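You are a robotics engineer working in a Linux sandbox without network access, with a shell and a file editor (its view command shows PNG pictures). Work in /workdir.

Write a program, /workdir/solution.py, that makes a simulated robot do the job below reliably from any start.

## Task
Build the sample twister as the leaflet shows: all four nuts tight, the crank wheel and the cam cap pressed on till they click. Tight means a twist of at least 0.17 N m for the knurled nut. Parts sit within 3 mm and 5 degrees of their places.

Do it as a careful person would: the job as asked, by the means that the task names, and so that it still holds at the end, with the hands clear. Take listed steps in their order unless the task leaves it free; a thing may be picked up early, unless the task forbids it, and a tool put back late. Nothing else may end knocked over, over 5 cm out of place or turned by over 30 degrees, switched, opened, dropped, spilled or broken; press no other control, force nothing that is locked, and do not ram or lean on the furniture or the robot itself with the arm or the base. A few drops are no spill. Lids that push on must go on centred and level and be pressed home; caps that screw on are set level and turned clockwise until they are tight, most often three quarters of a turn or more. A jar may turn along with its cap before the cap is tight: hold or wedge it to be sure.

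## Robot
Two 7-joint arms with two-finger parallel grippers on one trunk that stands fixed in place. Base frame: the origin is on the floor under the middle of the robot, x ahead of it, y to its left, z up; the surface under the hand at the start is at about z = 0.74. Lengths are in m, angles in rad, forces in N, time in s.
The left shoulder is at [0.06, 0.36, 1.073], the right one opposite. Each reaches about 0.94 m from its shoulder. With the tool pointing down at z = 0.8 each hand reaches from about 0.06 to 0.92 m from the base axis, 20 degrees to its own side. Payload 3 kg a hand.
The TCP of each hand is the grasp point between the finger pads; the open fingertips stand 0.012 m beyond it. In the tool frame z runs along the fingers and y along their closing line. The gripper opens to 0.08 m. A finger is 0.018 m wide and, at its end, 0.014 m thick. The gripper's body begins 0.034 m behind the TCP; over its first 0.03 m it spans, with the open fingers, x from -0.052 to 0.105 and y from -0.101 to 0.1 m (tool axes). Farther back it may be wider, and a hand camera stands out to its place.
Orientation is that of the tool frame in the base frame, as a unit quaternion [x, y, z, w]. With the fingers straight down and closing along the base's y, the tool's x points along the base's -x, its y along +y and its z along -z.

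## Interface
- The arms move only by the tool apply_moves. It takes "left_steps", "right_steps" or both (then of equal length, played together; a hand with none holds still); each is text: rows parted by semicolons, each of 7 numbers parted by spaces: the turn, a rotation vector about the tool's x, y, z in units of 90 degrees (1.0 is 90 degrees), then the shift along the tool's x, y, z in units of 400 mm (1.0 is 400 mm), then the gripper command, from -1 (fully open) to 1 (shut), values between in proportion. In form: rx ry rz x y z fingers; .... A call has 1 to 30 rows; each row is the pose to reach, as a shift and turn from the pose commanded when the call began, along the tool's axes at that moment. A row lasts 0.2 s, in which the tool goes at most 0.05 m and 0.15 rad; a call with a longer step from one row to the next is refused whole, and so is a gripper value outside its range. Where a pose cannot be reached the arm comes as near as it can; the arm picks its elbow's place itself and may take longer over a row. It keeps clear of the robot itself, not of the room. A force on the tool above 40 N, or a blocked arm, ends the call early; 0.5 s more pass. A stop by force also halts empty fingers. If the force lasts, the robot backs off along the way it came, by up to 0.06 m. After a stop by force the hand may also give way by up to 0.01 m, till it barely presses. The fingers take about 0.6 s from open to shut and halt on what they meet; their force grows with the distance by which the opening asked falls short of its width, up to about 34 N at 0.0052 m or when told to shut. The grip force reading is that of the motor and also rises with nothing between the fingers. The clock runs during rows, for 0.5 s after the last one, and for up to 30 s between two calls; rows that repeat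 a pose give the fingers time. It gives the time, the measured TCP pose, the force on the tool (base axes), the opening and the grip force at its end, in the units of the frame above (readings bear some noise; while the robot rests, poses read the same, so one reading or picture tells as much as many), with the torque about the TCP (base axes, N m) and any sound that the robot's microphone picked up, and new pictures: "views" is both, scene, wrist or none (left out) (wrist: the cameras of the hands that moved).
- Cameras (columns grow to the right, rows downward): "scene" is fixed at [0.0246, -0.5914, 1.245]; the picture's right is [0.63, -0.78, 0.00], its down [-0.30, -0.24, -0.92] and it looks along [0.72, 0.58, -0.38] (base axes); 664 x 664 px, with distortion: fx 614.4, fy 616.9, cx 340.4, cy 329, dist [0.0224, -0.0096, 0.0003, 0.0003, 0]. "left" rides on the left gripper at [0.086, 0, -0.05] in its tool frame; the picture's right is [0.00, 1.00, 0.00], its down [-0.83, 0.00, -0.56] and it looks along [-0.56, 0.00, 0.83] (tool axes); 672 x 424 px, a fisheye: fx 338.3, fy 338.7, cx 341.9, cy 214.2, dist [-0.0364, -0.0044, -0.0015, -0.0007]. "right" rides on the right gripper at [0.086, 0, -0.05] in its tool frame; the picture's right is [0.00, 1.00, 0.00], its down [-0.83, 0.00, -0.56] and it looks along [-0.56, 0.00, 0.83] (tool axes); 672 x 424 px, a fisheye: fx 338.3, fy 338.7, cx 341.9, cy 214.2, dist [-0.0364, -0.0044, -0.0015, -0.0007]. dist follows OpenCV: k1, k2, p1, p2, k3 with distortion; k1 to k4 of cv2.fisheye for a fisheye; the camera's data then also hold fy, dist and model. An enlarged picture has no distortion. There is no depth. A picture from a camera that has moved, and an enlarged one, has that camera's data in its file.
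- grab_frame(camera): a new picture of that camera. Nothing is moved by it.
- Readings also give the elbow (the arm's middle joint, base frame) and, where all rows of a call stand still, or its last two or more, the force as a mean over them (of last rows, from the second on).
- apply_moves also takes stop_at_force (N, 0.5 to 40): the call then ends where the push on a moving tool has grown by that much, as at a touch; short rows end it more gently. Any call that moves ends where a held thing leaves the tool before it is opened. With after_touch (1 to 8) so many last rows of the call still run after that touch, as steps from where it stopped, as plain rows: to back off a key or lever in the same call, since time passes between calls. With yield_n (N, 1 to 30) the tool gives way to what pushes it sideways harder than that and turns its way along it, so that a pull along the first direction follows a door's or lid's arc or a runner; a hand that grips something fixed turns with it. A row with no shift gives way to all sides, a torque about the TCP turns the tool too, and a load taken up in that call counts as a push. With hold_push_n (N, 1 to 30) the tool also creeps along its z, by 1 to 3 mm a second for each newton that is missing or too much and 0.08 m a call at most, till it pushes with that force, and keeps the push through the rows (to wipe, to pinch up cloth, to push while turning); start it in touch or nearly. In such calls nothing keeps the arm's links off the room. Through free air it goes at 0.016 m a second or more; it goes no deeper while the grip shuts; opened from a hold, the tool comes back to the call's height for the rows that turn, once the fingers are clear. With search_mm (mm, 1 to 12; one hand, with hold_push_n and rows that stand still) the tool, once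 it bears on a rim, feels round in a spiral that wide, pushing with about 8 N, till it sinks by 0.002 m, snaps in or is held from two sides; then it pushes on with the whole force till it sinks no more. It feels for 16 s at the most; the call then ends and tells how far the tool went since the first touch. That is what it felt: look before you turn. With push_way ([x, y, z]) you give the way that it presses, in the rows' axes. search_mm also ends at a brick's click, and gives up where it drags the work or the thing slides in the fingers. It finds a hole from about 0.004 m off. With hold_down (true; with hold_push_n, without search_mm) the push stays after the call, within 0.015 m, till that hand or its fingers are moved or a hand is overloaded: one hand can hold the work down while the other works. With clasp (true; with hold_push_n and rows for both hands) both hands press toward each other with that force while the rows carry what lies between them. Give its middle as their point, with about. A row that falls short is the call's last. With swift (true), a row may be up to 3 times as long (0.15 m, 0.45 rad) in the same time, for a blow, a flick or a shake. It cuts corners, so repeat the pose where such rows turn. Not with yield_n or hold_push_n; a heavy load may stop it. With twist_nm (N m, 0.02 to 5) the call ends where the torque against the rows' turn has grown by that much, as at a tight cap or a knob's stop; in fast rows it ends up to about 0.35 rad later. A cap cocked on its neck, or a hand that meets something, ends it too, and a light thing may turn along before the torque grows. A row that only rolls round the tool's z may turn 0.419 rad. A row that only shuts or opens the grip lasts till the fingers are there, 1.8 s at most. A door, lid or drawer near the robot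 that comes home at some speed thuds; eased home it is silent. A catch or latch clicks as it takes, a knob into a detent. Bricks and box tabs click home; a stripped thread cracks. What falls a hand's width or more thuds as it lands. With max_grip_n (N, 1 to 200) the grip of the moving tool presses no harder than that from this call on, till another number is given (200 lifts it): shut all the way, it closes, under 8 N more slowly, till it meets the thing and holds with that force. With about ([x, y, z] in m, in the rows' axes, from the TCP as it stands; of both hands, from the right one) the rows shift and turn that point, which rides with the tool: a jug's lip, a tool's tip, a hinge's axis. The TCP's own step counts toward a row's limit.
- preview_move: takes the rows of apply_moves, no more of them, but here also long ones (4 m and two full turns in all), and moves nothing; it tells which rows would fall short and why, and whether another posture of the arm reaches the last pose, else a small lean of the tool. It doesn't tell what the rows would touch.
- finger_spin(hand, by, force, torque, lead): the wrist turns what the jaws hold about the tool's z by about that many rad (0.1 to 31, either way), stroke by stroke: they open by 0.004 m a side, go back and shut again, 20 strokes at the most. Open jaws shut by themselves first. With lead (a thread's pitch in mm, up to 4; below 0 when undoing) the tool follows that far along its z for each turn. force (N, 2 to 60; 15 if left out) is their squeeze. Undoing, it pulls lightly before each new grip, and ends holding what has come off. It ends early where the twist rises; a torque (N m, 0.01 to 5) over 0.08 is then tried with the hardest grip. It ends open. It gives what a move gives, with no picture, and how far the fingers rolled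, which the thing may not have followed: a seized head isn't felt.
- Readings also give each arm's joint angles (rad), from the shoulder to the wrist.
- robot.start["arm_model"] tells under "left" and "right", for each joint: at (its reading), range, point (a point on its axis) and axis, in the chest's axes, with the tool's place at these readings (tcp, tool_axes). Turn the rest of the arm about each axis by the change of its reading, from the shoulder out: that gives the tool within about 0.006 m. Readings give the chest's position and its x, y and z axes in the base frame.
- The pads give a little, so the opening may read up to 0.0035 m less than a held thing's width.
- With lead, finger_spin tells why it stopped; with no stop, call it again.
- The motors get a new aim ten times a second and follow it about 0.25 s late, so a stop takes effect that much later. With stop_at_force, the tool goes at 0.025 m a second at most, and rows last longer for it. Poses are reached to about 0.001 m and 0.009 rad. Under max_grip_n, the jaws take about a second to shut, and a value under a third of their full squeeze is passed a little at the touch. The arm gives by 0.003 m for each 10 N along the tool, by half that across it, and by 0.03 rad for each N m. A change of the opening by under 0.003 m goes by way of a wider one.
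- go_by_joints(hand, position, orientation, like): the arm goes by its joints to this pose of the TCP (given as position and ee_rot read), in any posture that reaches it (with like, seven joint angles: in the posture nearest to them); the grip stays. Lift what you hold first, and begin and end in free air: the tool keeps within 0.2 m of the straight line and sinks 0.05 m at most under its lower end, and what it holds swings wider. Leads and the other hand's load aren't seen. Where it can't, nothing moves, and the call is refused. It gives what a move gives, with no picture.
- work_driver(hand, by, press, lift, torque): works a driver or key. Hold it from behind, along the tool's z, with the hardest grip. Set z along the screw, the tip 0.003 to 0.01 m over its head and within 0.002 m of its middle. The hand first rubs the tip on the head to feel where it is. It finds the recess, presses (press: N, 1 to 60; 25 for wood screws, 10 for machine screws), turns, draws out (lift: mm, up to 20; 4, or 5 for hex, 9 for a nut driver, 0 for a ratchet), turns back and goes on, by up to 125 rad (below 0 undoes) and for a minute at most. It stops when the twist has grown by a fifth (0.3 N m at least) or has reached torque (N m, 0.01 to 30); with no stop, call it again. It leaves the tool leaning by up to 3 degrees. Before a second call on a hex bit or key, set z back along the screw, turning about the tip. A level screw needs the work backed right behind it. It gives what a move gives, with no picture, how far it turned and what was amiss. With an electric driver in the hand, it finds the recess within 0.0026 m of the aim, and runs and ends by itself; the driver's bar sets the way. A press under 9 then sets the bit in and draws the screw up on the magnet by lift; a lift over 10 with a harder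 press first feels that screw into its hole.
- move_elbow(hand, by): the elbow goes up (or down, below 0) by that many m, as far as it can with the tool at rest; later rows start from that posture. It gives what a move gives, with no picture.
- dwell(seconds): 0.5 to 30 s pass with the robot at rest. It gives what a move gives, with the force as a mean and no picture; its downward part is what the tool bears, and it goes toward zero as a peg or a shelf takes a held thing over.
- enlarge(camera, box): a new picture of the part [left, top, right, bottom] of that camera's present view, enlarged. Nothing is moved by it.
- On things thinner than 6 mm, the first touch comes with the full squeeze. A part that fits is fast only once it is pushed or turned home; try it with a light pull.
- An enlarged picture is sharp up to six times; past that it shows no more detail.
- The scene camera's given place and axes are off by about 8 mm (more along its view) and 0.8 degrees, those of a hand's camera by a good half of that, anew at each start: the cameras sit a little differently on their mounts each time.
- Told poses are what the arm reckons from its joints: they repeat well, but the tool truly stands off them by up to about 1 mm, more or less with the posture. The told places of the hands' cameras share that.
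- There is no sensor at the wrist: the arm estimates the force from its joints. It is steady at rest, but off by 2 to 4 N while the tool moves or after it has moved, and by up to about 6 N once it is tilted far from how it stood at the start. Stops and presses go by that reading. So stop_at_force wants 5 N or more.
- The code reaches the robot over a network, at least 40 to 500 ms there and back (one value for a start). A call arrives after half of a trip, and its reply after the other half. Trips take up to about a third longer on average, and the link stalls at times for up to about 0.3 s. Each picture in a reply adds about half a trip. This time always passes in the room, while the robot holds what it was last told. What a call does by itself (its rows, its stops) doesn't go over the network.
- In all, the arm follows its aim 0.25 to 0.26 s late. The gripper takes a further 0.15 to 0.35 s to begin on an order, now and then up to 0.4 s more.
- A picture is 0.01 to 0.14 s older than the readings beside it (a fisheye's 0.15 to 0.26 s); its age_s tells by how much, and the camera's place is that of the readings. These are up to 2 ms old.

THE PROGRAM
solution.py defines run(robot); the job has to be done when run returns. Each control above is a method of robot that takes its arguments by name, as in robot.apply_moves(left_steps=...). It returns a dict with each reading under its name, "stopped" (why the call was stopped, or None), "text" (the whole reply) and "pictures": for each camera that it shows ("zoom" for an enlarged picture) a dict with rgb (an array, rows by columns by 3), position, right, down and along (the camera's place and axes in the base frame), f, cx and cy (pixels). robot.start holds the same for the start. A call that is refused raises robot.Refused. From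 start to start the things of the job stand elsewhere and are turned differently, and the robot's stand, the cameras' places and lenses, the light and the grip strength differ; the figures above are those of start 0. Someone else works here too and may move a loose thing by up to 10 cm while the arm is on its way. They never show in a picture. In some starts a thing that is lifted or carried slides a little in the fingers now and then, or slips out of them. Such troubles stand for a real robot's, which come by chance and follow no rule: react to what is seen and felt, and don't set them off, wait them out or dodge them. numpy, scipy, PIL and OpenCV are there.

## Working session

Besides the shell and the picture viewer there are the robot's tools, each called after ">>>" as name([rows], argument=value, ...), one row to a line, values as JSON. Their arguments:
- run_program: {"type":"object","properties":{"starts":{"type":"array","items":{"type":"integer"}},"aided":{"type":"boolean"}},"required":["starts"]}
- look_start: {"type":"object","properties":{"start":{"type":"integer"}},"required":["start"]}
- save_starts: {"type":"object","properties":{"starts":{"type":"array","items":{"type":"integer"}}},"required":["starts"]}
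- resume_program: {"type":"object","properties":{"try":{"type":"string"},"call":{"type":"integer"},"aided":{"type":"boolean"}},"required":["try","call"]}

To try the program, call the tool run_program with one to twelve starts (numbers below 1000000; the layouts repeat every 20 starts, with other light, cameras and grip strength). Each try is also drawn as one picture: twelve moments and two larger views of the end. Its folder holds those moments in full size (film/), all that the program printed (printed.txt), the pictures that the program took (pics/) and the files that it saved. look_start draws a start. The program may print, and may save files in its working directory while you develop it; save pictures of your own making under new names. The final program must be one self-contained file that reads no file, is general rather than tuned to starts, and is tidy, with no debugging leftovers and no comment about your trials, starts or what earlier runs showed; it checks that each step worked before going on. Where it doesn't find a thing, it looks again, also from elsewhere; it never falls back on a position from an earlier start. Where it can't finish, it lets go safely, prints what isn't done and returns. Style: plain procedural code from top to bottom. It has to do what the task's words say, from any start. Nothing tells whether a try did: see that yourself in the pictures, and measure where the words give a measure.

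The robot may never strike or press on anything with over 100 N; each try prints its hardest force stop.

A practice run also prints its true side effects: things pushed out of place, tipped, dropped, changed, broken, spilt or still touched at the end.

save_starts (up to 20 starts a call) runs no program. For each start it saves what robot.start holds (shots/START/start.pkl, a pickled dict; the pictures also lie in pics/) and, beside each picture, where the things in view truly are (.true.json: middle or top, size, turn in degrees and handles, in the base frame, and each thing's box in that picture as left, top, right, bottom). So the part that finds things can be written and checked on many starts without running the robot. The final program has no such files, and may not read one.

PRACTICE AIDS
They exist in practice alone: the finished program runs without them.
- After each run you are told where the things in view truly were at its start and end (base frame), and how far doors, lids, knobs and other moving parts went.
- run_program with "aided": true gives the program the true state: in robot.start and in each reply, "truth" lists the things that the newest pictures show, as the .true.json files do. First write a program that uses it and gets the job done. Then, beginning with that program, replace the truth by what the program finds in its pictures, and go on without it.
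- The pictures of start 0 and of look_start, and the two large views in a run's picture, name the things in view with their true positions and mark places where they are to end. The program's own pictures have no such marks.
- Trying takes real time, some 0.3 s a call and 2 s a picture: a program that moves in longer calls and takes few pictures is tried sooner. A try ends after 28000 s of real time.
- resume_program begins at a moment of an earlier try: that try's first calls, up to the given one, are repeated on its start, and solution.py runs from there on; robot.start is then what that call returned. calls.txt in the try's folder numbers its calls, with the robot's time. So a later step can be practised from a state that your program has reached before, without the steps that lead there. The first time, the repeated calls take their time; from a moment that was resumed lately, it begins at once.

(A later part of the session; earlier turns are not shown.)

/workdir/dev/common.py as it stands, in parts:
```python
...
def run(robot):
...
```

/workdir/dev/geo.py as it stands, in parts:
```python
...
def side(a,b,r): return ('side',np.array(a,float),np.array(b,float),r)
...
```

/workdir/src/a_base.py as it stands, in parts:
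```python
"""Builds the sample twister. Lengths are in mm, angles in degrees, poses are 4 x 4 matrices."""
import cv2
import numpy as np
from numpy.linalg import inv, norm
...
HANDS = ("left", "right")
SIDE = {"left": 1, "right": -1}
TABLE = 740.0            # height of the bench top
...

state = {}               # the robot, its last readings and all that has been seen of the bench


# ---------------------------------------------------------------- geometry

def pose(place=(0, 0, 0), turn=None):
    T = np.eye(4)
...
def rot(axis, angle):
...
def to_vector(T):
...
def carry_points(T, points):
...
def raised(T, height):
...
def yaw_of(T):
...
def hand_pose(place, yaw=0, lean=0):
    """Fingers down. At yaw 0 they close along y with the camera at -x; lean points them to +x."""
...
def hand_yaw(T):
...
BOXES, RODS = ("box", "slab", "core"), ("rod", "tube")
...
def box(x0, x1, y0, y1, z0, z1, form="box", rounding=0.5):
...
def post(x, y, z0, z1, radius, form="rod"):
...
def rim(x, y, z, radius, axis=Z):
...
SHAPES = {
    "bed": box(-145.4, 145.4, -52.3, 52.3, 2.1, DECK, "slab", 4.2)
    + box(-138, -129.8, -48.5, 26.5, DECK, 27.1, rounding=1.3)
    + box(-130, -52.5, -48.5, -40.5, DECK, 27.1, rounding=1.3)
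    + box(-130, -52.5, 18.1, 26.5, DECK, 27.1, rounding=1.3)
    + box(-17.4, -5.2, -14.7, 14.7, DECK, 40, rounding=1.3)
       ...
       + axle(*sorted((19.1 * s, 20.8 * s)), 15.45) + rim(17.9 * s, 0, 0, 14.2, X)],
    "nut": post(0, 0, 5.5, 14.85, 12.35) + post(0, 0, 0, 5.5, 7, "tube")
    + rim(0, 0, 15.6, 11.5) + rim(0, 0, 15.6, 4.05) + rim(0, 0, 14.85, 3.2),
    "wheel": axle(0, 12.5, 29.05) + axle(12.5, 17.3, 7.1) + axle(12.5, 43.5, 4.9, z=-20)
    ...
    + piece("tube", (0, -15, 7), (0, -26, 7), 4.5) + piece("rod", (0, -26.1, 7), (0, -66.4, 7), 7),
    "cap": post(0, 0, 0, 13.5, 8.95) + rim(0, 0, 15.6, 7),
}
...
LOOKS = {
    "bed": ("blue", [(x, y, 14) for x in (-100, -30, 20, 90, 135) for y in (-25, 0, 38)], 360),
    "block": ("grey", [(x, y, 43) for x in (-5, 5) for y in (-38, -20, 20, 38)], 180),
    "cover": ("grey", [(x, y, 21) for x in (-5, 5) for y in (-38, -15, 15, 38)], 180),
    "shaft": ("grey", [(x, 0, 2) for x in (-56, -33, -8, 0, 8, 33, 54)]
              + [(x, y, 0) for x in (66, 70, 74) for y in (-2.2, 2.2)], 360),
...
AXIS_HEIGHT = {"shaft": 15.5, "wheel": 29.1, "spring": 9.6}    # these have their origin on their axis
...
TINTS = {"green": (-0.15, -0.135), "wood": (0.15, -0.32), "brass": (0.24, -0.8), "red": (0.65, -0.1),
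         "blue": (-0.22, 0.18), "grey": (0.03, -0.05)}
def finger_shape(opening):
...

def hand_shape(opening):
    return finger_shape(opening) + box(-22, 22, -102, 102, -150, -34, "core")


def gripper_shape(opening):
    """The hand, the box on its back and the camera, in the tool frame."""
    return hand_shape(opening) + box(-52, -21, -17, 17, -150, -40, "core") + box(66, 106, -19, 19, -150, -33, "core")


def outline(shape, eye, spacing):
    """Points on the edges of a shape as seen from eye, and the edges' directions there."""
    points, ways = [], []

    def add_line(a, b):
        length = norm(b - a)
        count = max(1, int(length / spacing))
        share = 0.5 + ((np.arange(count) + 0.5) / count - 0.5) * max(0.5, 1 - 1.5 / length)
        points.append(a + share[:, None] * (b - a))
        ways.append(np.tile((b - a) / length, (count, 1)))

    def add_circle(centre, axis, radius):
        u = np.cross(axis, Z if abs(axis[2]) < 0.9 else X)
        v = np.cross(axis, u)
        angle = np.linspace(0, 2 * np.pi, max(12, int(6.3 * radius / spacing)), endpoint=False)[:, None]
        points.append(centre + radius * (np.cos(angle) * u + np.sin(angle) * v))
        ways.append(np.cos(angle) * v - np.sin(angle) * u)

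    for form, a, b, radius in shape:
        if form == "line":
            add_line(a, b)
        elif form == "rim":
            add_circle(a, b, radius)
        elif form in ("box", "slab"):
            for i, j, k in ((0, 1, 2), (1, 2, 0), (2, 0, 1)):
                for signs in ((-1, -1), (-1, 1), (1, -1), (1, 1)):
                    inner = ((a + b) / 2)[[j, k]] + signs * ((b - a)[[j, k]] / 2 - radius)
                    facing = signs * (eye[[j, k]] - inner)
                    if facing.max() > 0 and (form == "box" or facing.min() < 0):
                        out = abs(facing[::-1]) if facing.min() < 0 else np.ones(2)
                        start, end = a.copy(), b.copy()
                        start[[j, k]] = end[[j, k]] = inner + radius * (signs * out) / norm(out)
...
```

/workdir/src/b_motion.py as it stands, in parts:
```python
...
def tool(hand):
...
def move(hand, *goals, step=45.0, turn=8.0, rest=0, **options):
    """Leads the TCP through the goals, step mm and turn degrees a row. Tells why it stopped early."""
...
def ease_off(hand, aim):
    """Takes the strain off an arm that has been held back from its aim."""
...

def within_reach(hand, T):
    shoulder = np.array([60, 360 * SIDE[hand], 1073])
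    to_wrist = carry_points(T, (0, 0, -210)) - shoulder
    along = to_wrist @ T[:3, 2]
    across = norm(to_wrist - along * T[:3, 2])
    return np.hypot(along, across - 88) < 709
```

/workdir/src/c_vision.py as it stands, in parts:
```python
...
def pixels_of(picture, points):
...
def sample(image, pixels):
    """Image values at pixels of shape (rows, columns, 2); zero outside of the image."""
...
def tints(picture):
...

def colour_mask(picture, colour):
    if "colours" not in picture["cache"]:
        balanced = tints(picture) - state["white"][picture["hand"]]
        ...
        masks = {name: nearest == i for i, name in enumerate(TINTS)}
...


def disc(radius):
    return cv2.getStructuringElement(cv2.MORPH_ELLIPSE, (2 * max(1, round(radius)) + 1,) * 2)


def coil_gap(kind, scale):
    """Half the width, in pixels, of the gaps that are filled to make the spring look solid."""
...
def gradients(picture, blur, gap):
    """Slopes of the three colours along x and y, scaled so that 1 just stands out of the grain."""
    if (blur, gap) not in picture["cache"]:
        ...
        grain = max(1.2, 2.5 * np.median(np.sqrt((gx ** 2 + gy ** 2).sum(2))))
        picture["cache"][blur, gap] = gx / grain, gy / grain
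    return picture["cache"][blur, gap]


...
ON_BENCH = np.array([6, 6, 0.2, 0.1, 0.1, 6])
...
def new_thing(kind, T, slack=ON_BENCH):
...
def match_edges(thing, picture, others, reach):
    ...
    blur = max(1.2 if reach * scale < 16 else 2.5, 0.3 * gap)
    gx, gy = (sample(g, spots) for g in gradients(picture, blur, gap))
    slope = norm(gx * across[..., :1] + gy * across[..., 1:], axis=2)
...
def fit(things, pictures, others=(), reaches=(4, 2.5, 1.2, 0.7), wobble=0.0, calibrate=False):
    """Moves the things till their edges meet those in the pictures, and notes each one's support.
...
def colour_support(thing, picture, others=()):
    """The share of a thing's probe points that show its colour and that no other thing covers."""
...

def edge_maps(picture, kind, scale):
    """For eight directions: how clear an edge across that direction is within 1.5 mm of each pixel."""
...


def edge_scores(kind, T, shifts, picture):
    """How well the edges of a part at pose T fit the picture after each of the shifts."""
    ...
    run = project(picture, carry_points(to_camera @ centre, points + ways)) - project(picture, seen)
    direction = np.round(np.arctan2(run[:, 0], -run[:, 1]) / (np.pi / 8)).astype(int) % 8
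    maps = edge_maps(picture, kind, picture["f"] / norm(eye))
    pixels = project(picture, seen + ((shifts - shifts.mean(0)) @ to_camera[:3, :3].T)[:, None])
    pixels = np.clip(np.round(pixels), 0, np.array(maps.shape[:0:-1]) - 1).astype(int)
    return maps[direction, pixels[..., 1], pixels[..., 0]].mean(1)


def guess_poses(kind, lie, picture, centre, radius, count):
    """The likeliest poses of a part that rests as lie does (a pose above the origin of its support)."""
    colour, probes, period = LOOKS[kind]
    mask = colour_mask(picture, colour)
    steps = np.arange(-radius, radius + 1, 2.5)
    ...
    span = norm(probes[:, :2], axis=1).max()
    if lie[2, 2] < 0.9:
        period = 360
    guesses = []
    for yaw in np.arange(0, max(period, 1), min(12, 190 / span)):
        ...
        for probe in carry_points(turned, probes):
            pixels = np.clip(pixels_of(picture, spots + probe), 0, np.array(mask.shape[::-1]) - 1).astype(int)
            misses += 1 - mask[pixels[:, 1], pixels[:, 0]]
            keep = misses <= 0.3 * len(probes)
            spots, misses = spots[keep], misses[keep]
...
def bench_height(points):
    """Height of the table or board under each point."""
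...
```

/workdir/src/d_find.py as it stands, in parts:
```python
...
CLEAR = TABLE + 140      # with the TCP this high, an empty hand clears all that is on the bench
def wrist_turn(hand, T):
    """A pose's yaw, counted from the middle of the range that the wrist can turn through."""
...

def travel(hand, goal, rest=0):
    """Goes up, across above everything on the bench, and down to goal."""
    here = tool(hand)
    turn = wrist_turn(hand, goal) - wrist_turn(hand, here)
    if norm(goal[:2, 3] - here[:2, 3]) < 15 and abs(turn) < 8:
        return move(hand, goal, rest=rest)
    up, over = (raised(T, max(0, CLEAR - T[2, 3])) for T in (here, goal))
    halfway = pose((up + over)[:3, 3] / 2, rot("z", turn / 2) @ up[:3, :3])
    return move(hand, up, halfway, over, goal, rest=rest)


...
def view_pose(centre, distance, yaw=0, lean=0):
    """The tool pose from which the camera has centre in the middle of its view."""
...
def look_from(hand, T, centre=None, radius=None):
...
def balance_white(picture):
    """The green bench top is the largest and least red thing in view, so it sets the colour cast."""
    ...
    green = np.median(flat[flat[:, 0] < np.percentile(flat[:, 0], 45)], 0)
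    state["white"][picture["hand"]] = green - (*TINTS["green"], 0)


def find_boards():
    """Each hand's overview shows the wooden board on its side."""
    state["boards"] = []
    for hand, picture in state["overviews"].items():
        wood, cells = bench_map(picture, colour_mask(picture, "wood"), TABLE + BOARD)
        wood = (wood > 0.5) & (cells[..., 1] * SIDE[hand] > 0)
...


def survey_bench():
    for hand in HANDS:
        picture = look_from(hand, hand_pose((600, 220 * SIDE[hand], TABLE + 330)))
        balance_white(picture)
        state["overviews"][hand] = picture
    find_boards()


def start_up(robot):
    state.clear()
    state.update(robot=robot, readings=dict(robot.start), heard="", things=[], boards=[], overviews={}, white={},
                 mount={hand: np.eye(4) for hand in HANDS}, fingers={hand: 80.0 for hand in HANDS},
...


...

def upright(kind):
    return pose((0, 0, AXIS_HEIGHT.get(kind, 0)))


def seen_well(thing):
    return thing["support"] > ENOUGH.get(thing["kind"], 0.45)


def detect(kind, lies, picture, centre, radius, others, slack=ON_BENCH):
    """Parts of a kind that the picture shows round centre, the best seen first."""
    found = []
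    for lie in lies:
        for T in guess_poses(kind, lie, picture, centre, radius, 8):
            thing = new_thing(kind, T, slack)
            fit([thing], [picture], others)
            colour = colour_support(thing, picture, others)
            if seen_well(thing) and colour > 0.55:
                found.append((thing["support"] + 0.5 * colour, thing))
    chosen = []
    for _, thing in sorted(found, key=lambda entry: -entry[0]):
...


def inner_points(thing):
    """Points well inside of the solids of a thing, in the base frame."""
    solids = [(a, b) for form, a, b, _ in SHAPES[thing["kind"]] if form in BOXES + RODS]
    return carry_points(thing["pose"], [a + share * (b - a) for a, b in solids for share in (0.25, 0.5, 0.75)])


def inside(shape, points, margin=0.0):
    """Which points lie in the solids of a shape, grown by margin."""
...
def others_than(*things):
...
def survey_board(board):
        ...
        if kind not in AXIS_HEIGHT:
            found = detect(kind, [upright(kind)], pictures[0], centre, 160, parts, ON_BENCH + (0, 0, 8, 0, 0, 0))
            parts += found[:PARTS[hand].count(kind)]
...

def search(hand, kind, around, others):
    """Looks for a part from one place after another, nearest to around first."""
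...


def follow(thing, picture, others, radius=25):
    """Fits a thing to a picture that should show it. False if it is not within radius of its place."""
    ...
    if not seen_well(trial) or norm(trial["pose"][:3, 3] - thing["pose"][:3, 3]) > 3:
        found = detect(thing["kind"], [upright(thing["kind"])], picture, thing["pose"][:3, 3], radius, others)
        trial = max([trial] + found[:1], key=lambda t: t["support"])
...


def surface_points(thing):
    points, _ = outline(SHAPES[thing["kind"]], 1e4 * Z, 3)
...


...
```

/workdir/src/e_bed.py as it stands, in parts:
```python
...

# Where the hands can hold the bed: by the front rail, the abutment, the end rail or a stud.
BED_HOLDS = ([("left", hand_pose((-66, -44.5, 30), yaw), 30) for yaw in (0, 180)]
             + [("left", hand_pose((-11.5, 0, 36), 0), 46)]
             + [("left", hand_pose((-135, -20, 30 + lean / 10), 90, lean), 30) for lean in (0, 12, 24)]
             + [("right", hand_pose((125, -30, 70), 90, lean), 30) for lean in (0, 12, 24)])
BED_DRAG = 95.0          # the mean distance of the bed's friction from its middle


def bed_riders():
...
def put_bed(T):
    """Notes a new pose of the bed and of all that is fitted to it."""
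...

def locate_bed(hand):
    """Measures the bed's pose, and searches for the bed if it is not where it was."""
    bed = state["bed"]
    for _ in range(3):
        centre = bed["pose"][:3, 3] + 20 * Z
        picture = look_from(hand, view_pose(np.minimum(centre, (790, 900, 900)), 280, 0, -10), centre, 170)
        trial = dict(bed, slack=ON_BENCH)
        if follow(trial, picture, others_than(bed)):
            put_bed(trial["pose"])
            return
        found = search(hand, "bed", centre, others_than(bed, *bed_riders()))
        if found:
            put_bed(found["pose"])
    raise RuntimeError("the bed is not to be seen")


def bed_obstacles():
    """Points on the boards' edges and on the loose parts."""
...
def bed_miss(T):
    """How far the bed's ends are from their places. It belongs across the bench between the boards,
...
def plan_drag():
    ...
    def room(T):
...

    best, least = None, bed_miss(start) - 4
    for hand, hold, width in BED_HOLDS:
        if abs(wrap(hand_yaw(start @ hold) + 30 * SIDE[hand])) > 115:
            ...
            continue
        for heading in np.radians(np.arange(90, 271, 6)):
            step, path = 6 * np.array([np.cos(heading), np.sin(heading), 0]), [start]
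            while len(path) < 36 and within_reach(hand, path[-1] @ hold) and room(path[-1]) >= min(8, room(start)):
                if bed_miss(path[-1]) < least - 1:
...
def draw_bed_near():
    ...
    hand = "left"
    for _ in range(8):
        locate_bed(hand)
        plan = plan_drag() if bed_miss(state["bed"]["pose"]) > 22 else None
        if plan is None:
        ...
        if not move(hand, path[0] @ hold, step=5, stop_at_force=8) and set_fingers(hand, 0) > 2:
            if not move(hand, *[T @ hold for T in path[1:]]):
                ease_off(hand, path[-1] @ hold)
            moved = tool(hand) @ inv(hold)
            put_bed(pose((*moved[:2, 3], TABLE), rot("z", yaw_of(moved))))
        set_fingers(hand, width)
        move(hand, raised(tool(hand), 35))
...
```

View /workdir/pics/a.png

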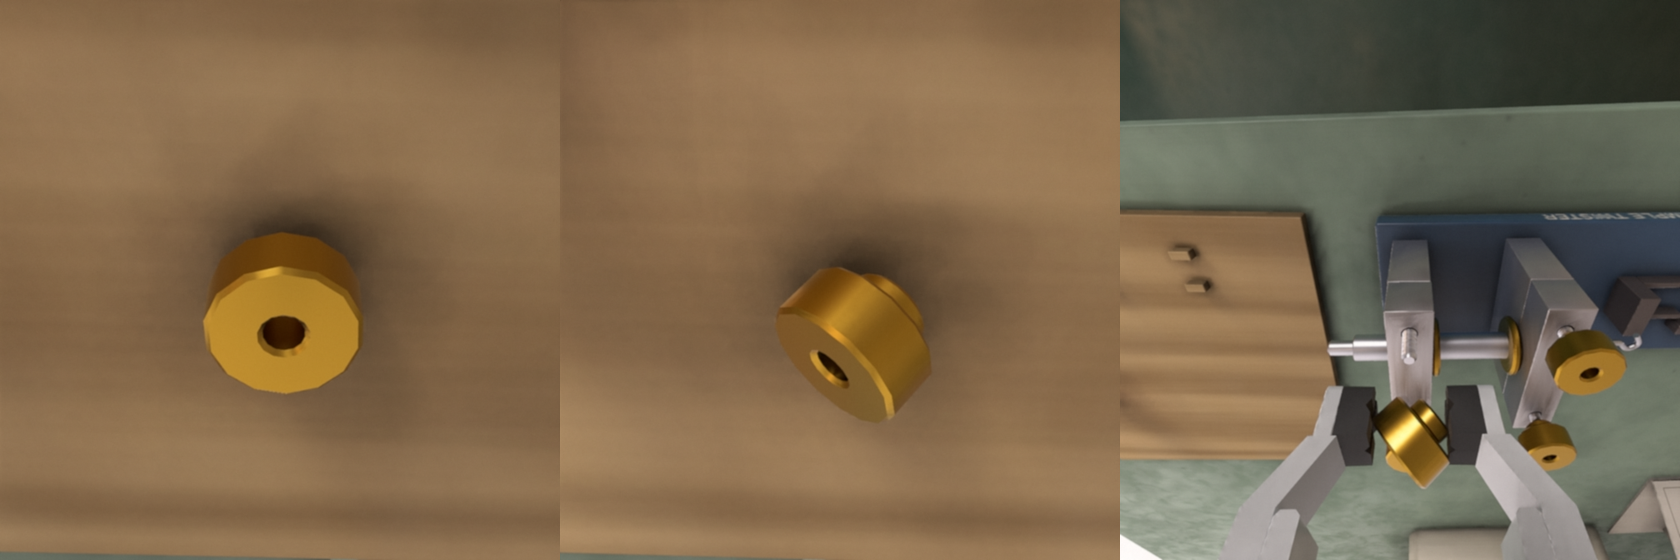

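```bash
cd /workdir
python3 - <<'E'
s=open('src/a_base.py').read()
s=s.replace('''def hand_shape(opening):
    return finger_shape(opening) + box(-22, 22, -102, 102, -150, -34, "core")


def gripper_shape(opening):
    """The hand, the box on its back and the camera, in the tool frame."""
    return hand_shape(opening) + box(-52, -21, -17, 17, -150, -40, "core") + box(66, 106, -19, 19, -150, -33, "core")
''','''def hand_shape(opening):
    """What the camera sees of its own hand, in the tool frame."""
    return finger_shape(opening) + box(-22, 22, -102, 102, -65, -34, "core")


def gripper_shape(opening):
    """The hand, the box on its back, the camera and the wrist, in the tool frame."""
    return (hand_shape(opening) + box(-32, 32, -104, 104, -110, -64, "core")
            + box(-52, -21, -17, 17, -110, -40, "core") + box(66, 106, -19, 19, -110, -33, "core")
            + box(-60, 60, -60, 60, -260, -110, "core"))


def solids(shape):
    return [solid for solid in shape if solid[0] in BOXES + RODS]


def corners(shape, grow=0.0):
    """The corners of the boxes of a shape and points round the ends of its rods."""
    points = []
    for form, a, b, radius in solids(shape):
        if form in BOXES:
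            points.append(np.stack(np.meshgrid(*np.c_[a - grow, b + grow]), -1).reshape(8, 3))
        else:
            axis = (b - a) / norm(b - a)
            points += [end + (radius + grow) * circle(axis, 16) for end in (a - grow * axis, b + grow * axis)]
    return np.vstack(points)


def circle(axis, count):
    """Unit vectors evenly spread round an axis."""
    u = np.cross(axis, Z if abs(axis[2]) < 0.9 else X)
    u /= norm(u)
    angle = np.linspace(0, 2 * np.pi, count, endpoint=False)[:, None]
    return np.cos(angle) * u + np.sin(angle) * np.cross(axis, u)


def middle_of(kind):
    points = corners(SHAPES[kind])
    return (points.min(0) + points.max(0)) / 2


def radius_of(kind):
    """The radius of the ball round a part's middle that holds all of it."""
    return norm(corners(SHAPES[kind]) - middle_of(kind), axis=1).max()
''')
s=s.replace('''        u = np.cross(axis, Z if abs(axis[2]) < 0.9 else X)
        v = np.cross(axis, u)
        angle = np.linspace(0, 2 * np.pi, max(12, int(6.3 * radius / spacing)), endpoint=False)[:, None]
        points.append(centre + radius * (np.cos(angle) * u + np.sin(angle) * v))
        ways.append(np.cos(angle) * v - np.sin(angle) * u)
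''','''        spokes = circle(axis, max(12, int(6.3 * radius / spacing)))
        points.append(centre + radius * spokes)
        ways.append(np.cross(axis, spokes))
''')
s=s.replace('''post(0, 0, 0, 5.5, 7, "tube")
    + rim(0, 0, 15.6, 11.5)''','''post(0, 0, 0, 5.5, 7)
    + rim(0, 0, 0, 4) + rim(0, 0, 15.6, 11.5)''')
s=s.replace('''"cap": post(0, 0, 0, 13.5, 8.95) + rim(0, 0, 15.6, 7),''','''"cap": post(0, 0, 0, 13.5, 8.95) + post(0, 0, 13.5, 15.5, 6.8, "tube") + rim(0, 0, 15.6, 7) + rim(0, 0, 0, 4.5),''')
open('src/a_base.py','w').write(s)

s=open('src/c_vision.py').read()
a=s.index('def colour_mask('); b=s.index('def disc(')
s=s[:a]+'''def shadow(picture, shape, T, grow):
    """The pixels that the solids of a shape cover."""
    covered = np.zeros(picture["rgb"].shape[:2], np.uint8)
    for solid in solids(shape):
        pixels = np.clip(pixels_of(picture, carry_points(T, corners([solid], grow))), -2e4, 2e4)
        cv2.fillConvexPoly(covered, cv2.convexHull(pixels.astype(np.int32)), 1)
    return covered > 0


def colour_mask(picture, colour, others=()):
    """Where a picture shows a colour, apart from the hand and from things that are known."""
    if "colours" not in picture["cache"]:
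        red, blue, light = cv2.split(tints(picture) - state["white"][picture["hand"]])
        nearest = np.argmin([np.hypot(red - r, blue - b) for r, b in TINTS.values()], 0)
        masks = {name: nearest == i for i, name in enumerate(TINTS)}
        masks["dark"] = (masks["grey"] | (light < -0.9)) & (light < -0.25)
        free = ~shadow(picture, hand_shape(picture["opening"]), picture["tool"], 1)
        picture["cache"]["colours"] = {name: mask & free for name, mask in masks.items()}
    mask = picture["cache"]["colours"][colour].astype(np.float32)
    for other in others:
        body_is_background = LOOKS[other["kind"]][0] == "blue" and colour != "blue"
        mask[shadow(picture, SHAPES[other["kind"]][body_is_background:], other["pose"], 1.2)] = 0
    return mask


'''+s[b:]
s=s.replace('''so that 1 just stands out of the grain."""''','''so that 100 just stands out of the grain."""''')
s=s.replace('''        picture["cache"][blur, gap] = gx / grain, gy / grain''','''        picture["cache"][blur, gap] = [np.clip(100 * g / grain, -3e4, 3e4).astype(np.int16) for g in (gx, gy)]''')
s=s.replace('''gx, gy = (sample(g, spots) for g in gradients(picture, blur, gap))''','''gx, gy = (sample(g, spots) / 100 for g in gradients(picture, blur, gap))''')
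a=s.index('def edge_maps('); b=s.index('def edge_scores(')
s=s[:a]+'''def edge_maps(picture, kind, scale, reach=1.2):
    """For eight directions: how clear an edge across it is within reach mm of each pixel, up to 255."""
    name = "edges", kind == "spring", reach
    if name not in picture["cache"]:
        gap = coil_gap(kind, scale)
        gx, gy = (g / np.float32(100) for g in gradients(picture, max(1.2, 0.3 * gap), gap))
        total = np.sqrt((gx ** 2 + gy ** 2).sum(2)) + 1e-6
        maps = []
        for angle in np.arange(8) * np.pi / 8:
            slope = norm(gx * np.float32(np.cos(angle)) + gy * np.float32(np.sin(angle)), axis=2)
            clear = (85 * np.clip(slope - 0.7, 0, 3) * (slope / total) ** 8).astype(np.uint8)
            maps.append(cv2.GaussianBlur(cv2.dilate(clear, disc(reach * scale)), (0, 0), 0.45 * reach * scale))
        picture["cache"][name] = np.array(maps)
    return picture["cache"][name]


def edge_direction(run):
    return np.round(np.arctan2(run[..., 0], -run[..., 1]) / (np.pi / 8)).astype(int) % 8


def cells_of(picture, pixels):
    """The rows and columns of a picture that are nearest to the pixels."""
    cells = np.clip(np.round(pixels), 0, np.array(picture["rgb"].shape[1::-1]) - 1).astype(int)
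    return cells[..., 1], cells[..., 0]


'''+s[b:]
s=s.replace('''    direction = np.round(np.arctan2(run[:, 0], -run[:, 1]) / (np.pi / 8)).astype(int) % 8
''','')
s=s.replace('''    pixels = np.clip(np.round(pixels), 0, np.array(maps.shape[:0:-1]) - 1).astype(int)
    return maps[direction, pixels[..., 1], pixels[..., 0]].mean(1)
''','''    return maps[(edge_direction(run), *cells_of(picture, pixels))].mean(1) / 255
''')
s=s.replace('''def guess_poses(kind, lie, picture, centre, radius, count):
    """The likeliest poses of a part that rests as lie does (a pose above the origin of its support)."""
    colour, probes, period = LOOKS[kind]
''','''def upright(kind):
    return pose((0, 0, AXIS_HEIGHT.get(kind, 0)))


def guess_poses(kind, picture, centre, radius, count):
    """The likeliest poses of a part that stands upright on the bench."""
    colour, probes, period = LOOKS[kind]
    lie = upright(kind)
''')
s=s.replace('''    if lie[2, 2] < 0.9:
        period = 360
''','')
s=s.replace('''            pixels = np.clip(pixels_of(picture, spots + probe), 0, np.array(mask.shape[::-1]) - 1).astype(int)
            misses += 1 - mask[pixels[:, 1], pixels[:, 0]]
''','''            misses += 1 - mask[cells_of(picture, pixels_of(picture, spots + probe))]
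''')
open('src/c_vision.py','w').write(s)

s=open('src/d_find.py').read()
s=s.replace('''state["white"][picture["hand"]] = green - (*TINTS["green"], 0)''','''state["white"][picture["hand"]] = green - np.float32((*TINTS["green"], 0))''')
s=s.replace('''def upright(kind):
    return pose((0, 0, AXIS_HEIGHT.get(kind, 0)))


''','')
s=s.replace('''def detect(kind, lies, picture, centre, radius, others, slack=ON_BENCH):
    """Parts of a kind that the picture shows round centre, the best seen first."""
    found = []
    for lie in lies:
        for T in guess_poses(kind, lie, picture, centre, radius, 8):
            thing = new_thing(kind, T, slack)
            fit([thing], [picture], others)
            colour = colour_support(thing, picture, others)
            if seen_well(thing) and colour > 0.55:
                found.append((thing["support"] + 0.5 * colour, thing))
''','''def detect(kind, picture, centre, radius, others, slack=ON_BENCH):
    """Upright parts of a kind that the picture shows round centre, the best seen first."""
    found = []
    for T in guess_poses(kind, picture, centre, radius, 8):
        thing = new_thing(kind, T, slack)
        fit([thing], [picture], others)
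        colour = colour_support(thing, picture, others)
        if seen_well(thing) and colour > 0.55:
            found.append((thing["support"] + 0.5 * colour, thing))
''')
s=s.replace('detect(kind, [upright(kind)], ','detect(kind, ').replace('detect(thing["kind"], [upright(thing["kind"])], ','detect(thing["kind"], ')
s=s.replace('''    solids = [(a, b) for form, a, b, _ in SHAPES[thing["kind"]] if form in BOXES + RODS]
    return carry_points(thing["pose"], [a + share * (b - a) for a, b in solids for share in (0.25, 0.5, 0.75)])
''','''    return carry_points(thing["pose"], [a + share * (b - a) for _, a, b, _ in solids(SHAPES[thing["kind"]])
                                        for share in (0.25, 0.5, 0.75)])
''')
s=s.replace('''def find_boards():
    """Each hand's overview shows the wooden board on its side."""
    state["boards"] = []
    for hand, picture in state["overviews"].items():
''','''def find_boards(overviews):
    """Each hand's overview shows the wooden board on its side."""
    state["boards"] = []
    for hand, picture in overviews.items():
''')
s=s.replace('''def survey_bench():
    for hand in HANDS:
        picture = look_from(hand, hand_pose((600, 220 * SIDE[hand], TABLE + 330)))
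        balance_white(picture)
        state["overviews"][hand] = picture
    find_boards()
''','''def survey_bench():
    overviews = {hand: look_from(hand, hand_pose((600, 220 * SIDE[hand], TABLE + 330))) for hand in HANDS}
    for picture in overviews.values():
        balance_white(picture)
    find_boards(overviews)
''').replace('boards=[], overviews={}, white','boards=[], white')
s=s.replace('''def travel(hand, goal, rest=0):
    """Goes up, across above everything on the bench, and down to goal."""
    here = tool(hand)
    turn = wrist_turn(hand, goal) - wrist_turn(hand, here)
    if norm(goal[:2, 3] - here[:2, 3]) < 15 and abs(turn) < 8:
        return move(hand, goal, rest=rest)
    up, over = (raised(T, max(0, CLEAR - T[2, 3])) for T in (here, goal))
    halfway = pose((up + over)[:3, 3] / 2, rot("z", turn / 2) @ up[:3, :3])
    return move(hand, up, halfway, over, goal, rest=rest)
''','''def route(hand, here, goal, clear=CLEAR):
    """The way up, across above everything on the bench, and down to goal."""
    if norm(goal[:2, 3] - here[:2, 3]) < 15 and norm(to_vector(inv(here) @ goal)[3:]) < 8:
        return [goal]
    turn = wrist_turn(hand, goal) - wrist_turn(hand, here)
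    up, over = (raised(T, max(0, clear - T[2, 3])) for T in (here, goal))
    return [up, hand_pose((up + over)[:3, 3] / 2, hand_yaw(here) + turn / 2), over, goal]


def travel(hand, goal, rest=0, clear=CLEAR):
    return move(hand, *route(hand, tool(hand), goal, clear), rest=rest)
''')
a=s.index('def search(hand'); b=s.index('def follow(')
s=s[:a]+s[b:]
a=s.index('def surface_points(')
s=s[:a]+'''@cache
def own_surface(kind):
    return np.vstack([outline(SHAPES[kind], 1e4 * way, 3)[0] for way in (Z, (X + Y) / 2)])


def surface_points(thing):
    return np.vstack([carry_points(thing["pose"], own_surface(thing["kind"])), inner_points(thing)])


def collides(T, width, things, margin=1.0):
    """Whether the hand at pose T, with its fingers open to width, would touch a thing or the bench."""
    shape = gripper_shape(width)
    tips = carry_points(T, corners(shape))
    if (tips[:, 2] < bench_height(tips) + margin).any():
        return True
    near = [thing for thing in things if norm(thing["pose"][:2, 3] - T[:2, 3]) < 320]
    return any(inside(shape, carry_points(inv(T), surface_points(thing)), margin).any()
               or inside(SHAPES[thing["kind"]], carry_points(inv(thing["pose"]), tips), margin).any()
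               for thing in near)


'''
open('src/d_find.py','w').write(s)
s=open('src/a_base.py').read()
s=s.replace('import cv2\n','from functools import cache\n\nimport cv2\n')
open('src/a_base.py','w').write(s)

s=open('src/e_bed.py').read()
a=s.index('# Where the hands'); b=s.index('BED_DRAG =')
s=s[:a]+'''# Where the hands can hold the bed: by the front rail, the abutment, the end rail or a stud.
BED_HOLDS = ([("left", hand_pose((-66, -44.5, 30), yaw), 30) for yaw in (0, 180)]
             + [("left", hand_pose((-11.5, 0, 36), 0), 46)]
             + [("left", hand_pose((-134, -20, 30 + lean / 10), 90, lean), 30) for lean in (0, 12, 24)]
             + [("right", hand_pose((125, -30, 72), yaw), 30) for yaw in (0, 180)]
             + [("right", hand_pose((125, -30, 72), 90, lean), 30) for lean in (12, 24)])
'''+s[b:]
a=s.index('def locate_bed('); b=s.index('def bed_obstacles(')
s=s[:a]+'''def locate_bed(hand):
    """Measures the bed's pose. Where it is not in its last place, looks for it from all sides."""
    bed = state["bed"]
    for shift, yaw in ((0, 0), (0, 55), (0, -55), (130, 0), (-130, 0), (130, -55), (-130, 55)):
        centre = bed["pose"][:3, 3] + (0, shift, 20)
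        view = view_pose(np.minimum(centre, (770, 900, 900)), 290, yaw, -10)
        picture = look_from(hand, view, centre, 190)
        trial = dict(bed, slack=ON_BENCH)
        if follow(trial, picture, others_than(bed, *bed_riders()), 130, bed_riders()):
            put_bed(trial["pose"])
            return
    raise Stuck("the bed is not to be seen")


'''+s[b:]
s=s.replace('''    best, least = None, bed_miss(start) - 4
''','''    best, least = None, bed_miss(start) - 8
''')
s=s.replace('''        for heading in np.radians(np.arange(90, 271, 6)):
            step, path = 6 * np.array([np.cos(heading), np.sin(heading), 0]), [start]
            while len(path) < 36 and''','''        homeward = (shoulder(hand) - (start @ hold)[:3, 3]) * (1, 1, 0)
        for heading in range(-42, 43, 6):
            step, path = 6 * rot("z", heading) @ homeward / norm(homeward), [start]
            by_friction = abs(step @ (start @ hold)[:3, 1]) < 3.5
            while len(path) < (8 if by_friction else 36) and''')
s=s.replace('''            while len(path) < (8 if by_friction else 36) and within_reach(hand, path[-1] @ hold) and room(path[-1]) >= min(8, room(start)):
''','''            while (len(path) < (9 if by_friction else 36) and within_reach(hand, path[-1] @ hold)
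                   and room(path[-1]) >= least_room):
''')
s=s.replace('''    best, least = None, bed_miss(start) - 8
''','''    best, least, least_room = None, bed_miss(start) - 8, min(8, room(start))
''')
s=s.replace('''            if not move(hand, *[T @ hold for T in path[1:]]):
                ease_off(hand, path[-1] @ hold)
            moved = tool(hand) @ inv(hold)
            put_bed(pose((*moved[:2, 3], TABLE), rot("z", yaw_of(moved))))
''','''            rise = 2 * (hand == "right")
            if not move(hand, *[raised(T @ hold, rise) for T in path[1:]]):
                ease_off(hand, raised(path[-1] @ hold, rise))
            put_bed(min(path, key=lambda T: norm((T @ hold - tool(hand))[:2, 3])))
''')
s=s.replace('for _ in range(8):','for _ in range(12):').replace('raise RuntimeError','raise Stuck').replace('> 22 else','> 28 else')
open('src/e_bed.py','w').write(s)

s=open('src/b_motion.py').read()
s=s.replace('''def within_reach(hand, T):
    shoulder = np.array([60, 360 * SIDE[hand], 1073])
    to_wrist = carry_points(T, (0, 0, -210)) - shoulder
''','''def shoulder(hand):
    return np.array([60, 360 * SIDE[hand], 1073])


def within_reach(hand, T):
    to_wrist = carry_points(T, (0, 0, -210)) - shoulder(hand)
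''')
open('src/b_motion.py','w').write(s)
s=open('src/a_base.py').read()
s=s.replace('''all that has been seen of the bench
''','''all that has been seen of the bench


class Stuck(Exception):
    """The job cannot be taken further."""
''')
open('src/a_base.py','w').write(s)
s=open('src/d_find.py').read()
a=s.index('def follow('); b=s.index('@cache')
s=s[:a]+'''def follow(thing, picture, others, radius, riders=()):
    """Fits a thing to a picture that should show it. False if it is not within radius of its place."""
    trial = dict(thing)
    fit([trial], [picture], [*others, *riders])
    if trial["support"] < 0.6 or norm(trial["pose"][:3, 3] - thing["pose"][:3, 3]) > 3:
        found = detect(thing["kind"], picture, thing["pose"][:3, 3], radius, others)
        trial = max([trial] + found[:1], key=lambda t: t["support"])
    if seen_well(trial):
        thing.update(pose=trial["pose"], support=trial["support"])
    return seen_well(trial)


'''+s[b:]
open('src/d_find.py','w').write(s)
E
cat dev/t2.py; grep -n -i "preview" -r runs/*/printed.txt runs/*/calls.txt | head -3 | cut -c1-300
```

```text
exec(open('/workdir/dev/off.py').read())
import json
for k in range(20):
    d=load('runs/007_start0/cal.pkl')
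    seen={}
    for h in HANDS:
        for t in json.load(open(f'shots/{k}/pics/000_{h}.true.json'))['things']: seen[t['name'],tuple(t['centre'])]=t
    tr=[true_thing(t) for t in seen.values()]; state['things']=tr; state['bed']=[t for t in tr if t['kind']=='bed'][0]
    sl=[t for t in tr if t['kind']=='slide'][0]; sh=[t for t in tr if t['kind']=='shaft'][0]
    state['boards']=[dict(hand='left',pose=sl['pose']@pose((-51,76,0)),half=np.array([123.,139])),dict(hand='right',pose=sh['pose']@pose((14,100,-15)),half=np.array([123.,139]))]
    out=[];t0=time.time()
    for i in range(6):
        T=state['bed']['pose']; out.append(f"({T[0,3]:.0f},{T[1,3]:.0f},{yaw_of(T):.0f})")
        p=plan_drag() if bed_miss(T)>22 else None
        if not p: break
        out.append(f"h{p[1][0,3]:.0f}/{hand_yaw(T@p[1]):.0f}"); put_bed(p[3][-1])
    print(k,*out,round(bed_miss(T)),f'{time.time()-t0:.1f}s')
runs/003_start0/calls.txt:1:1 0.2 s preview_move
```

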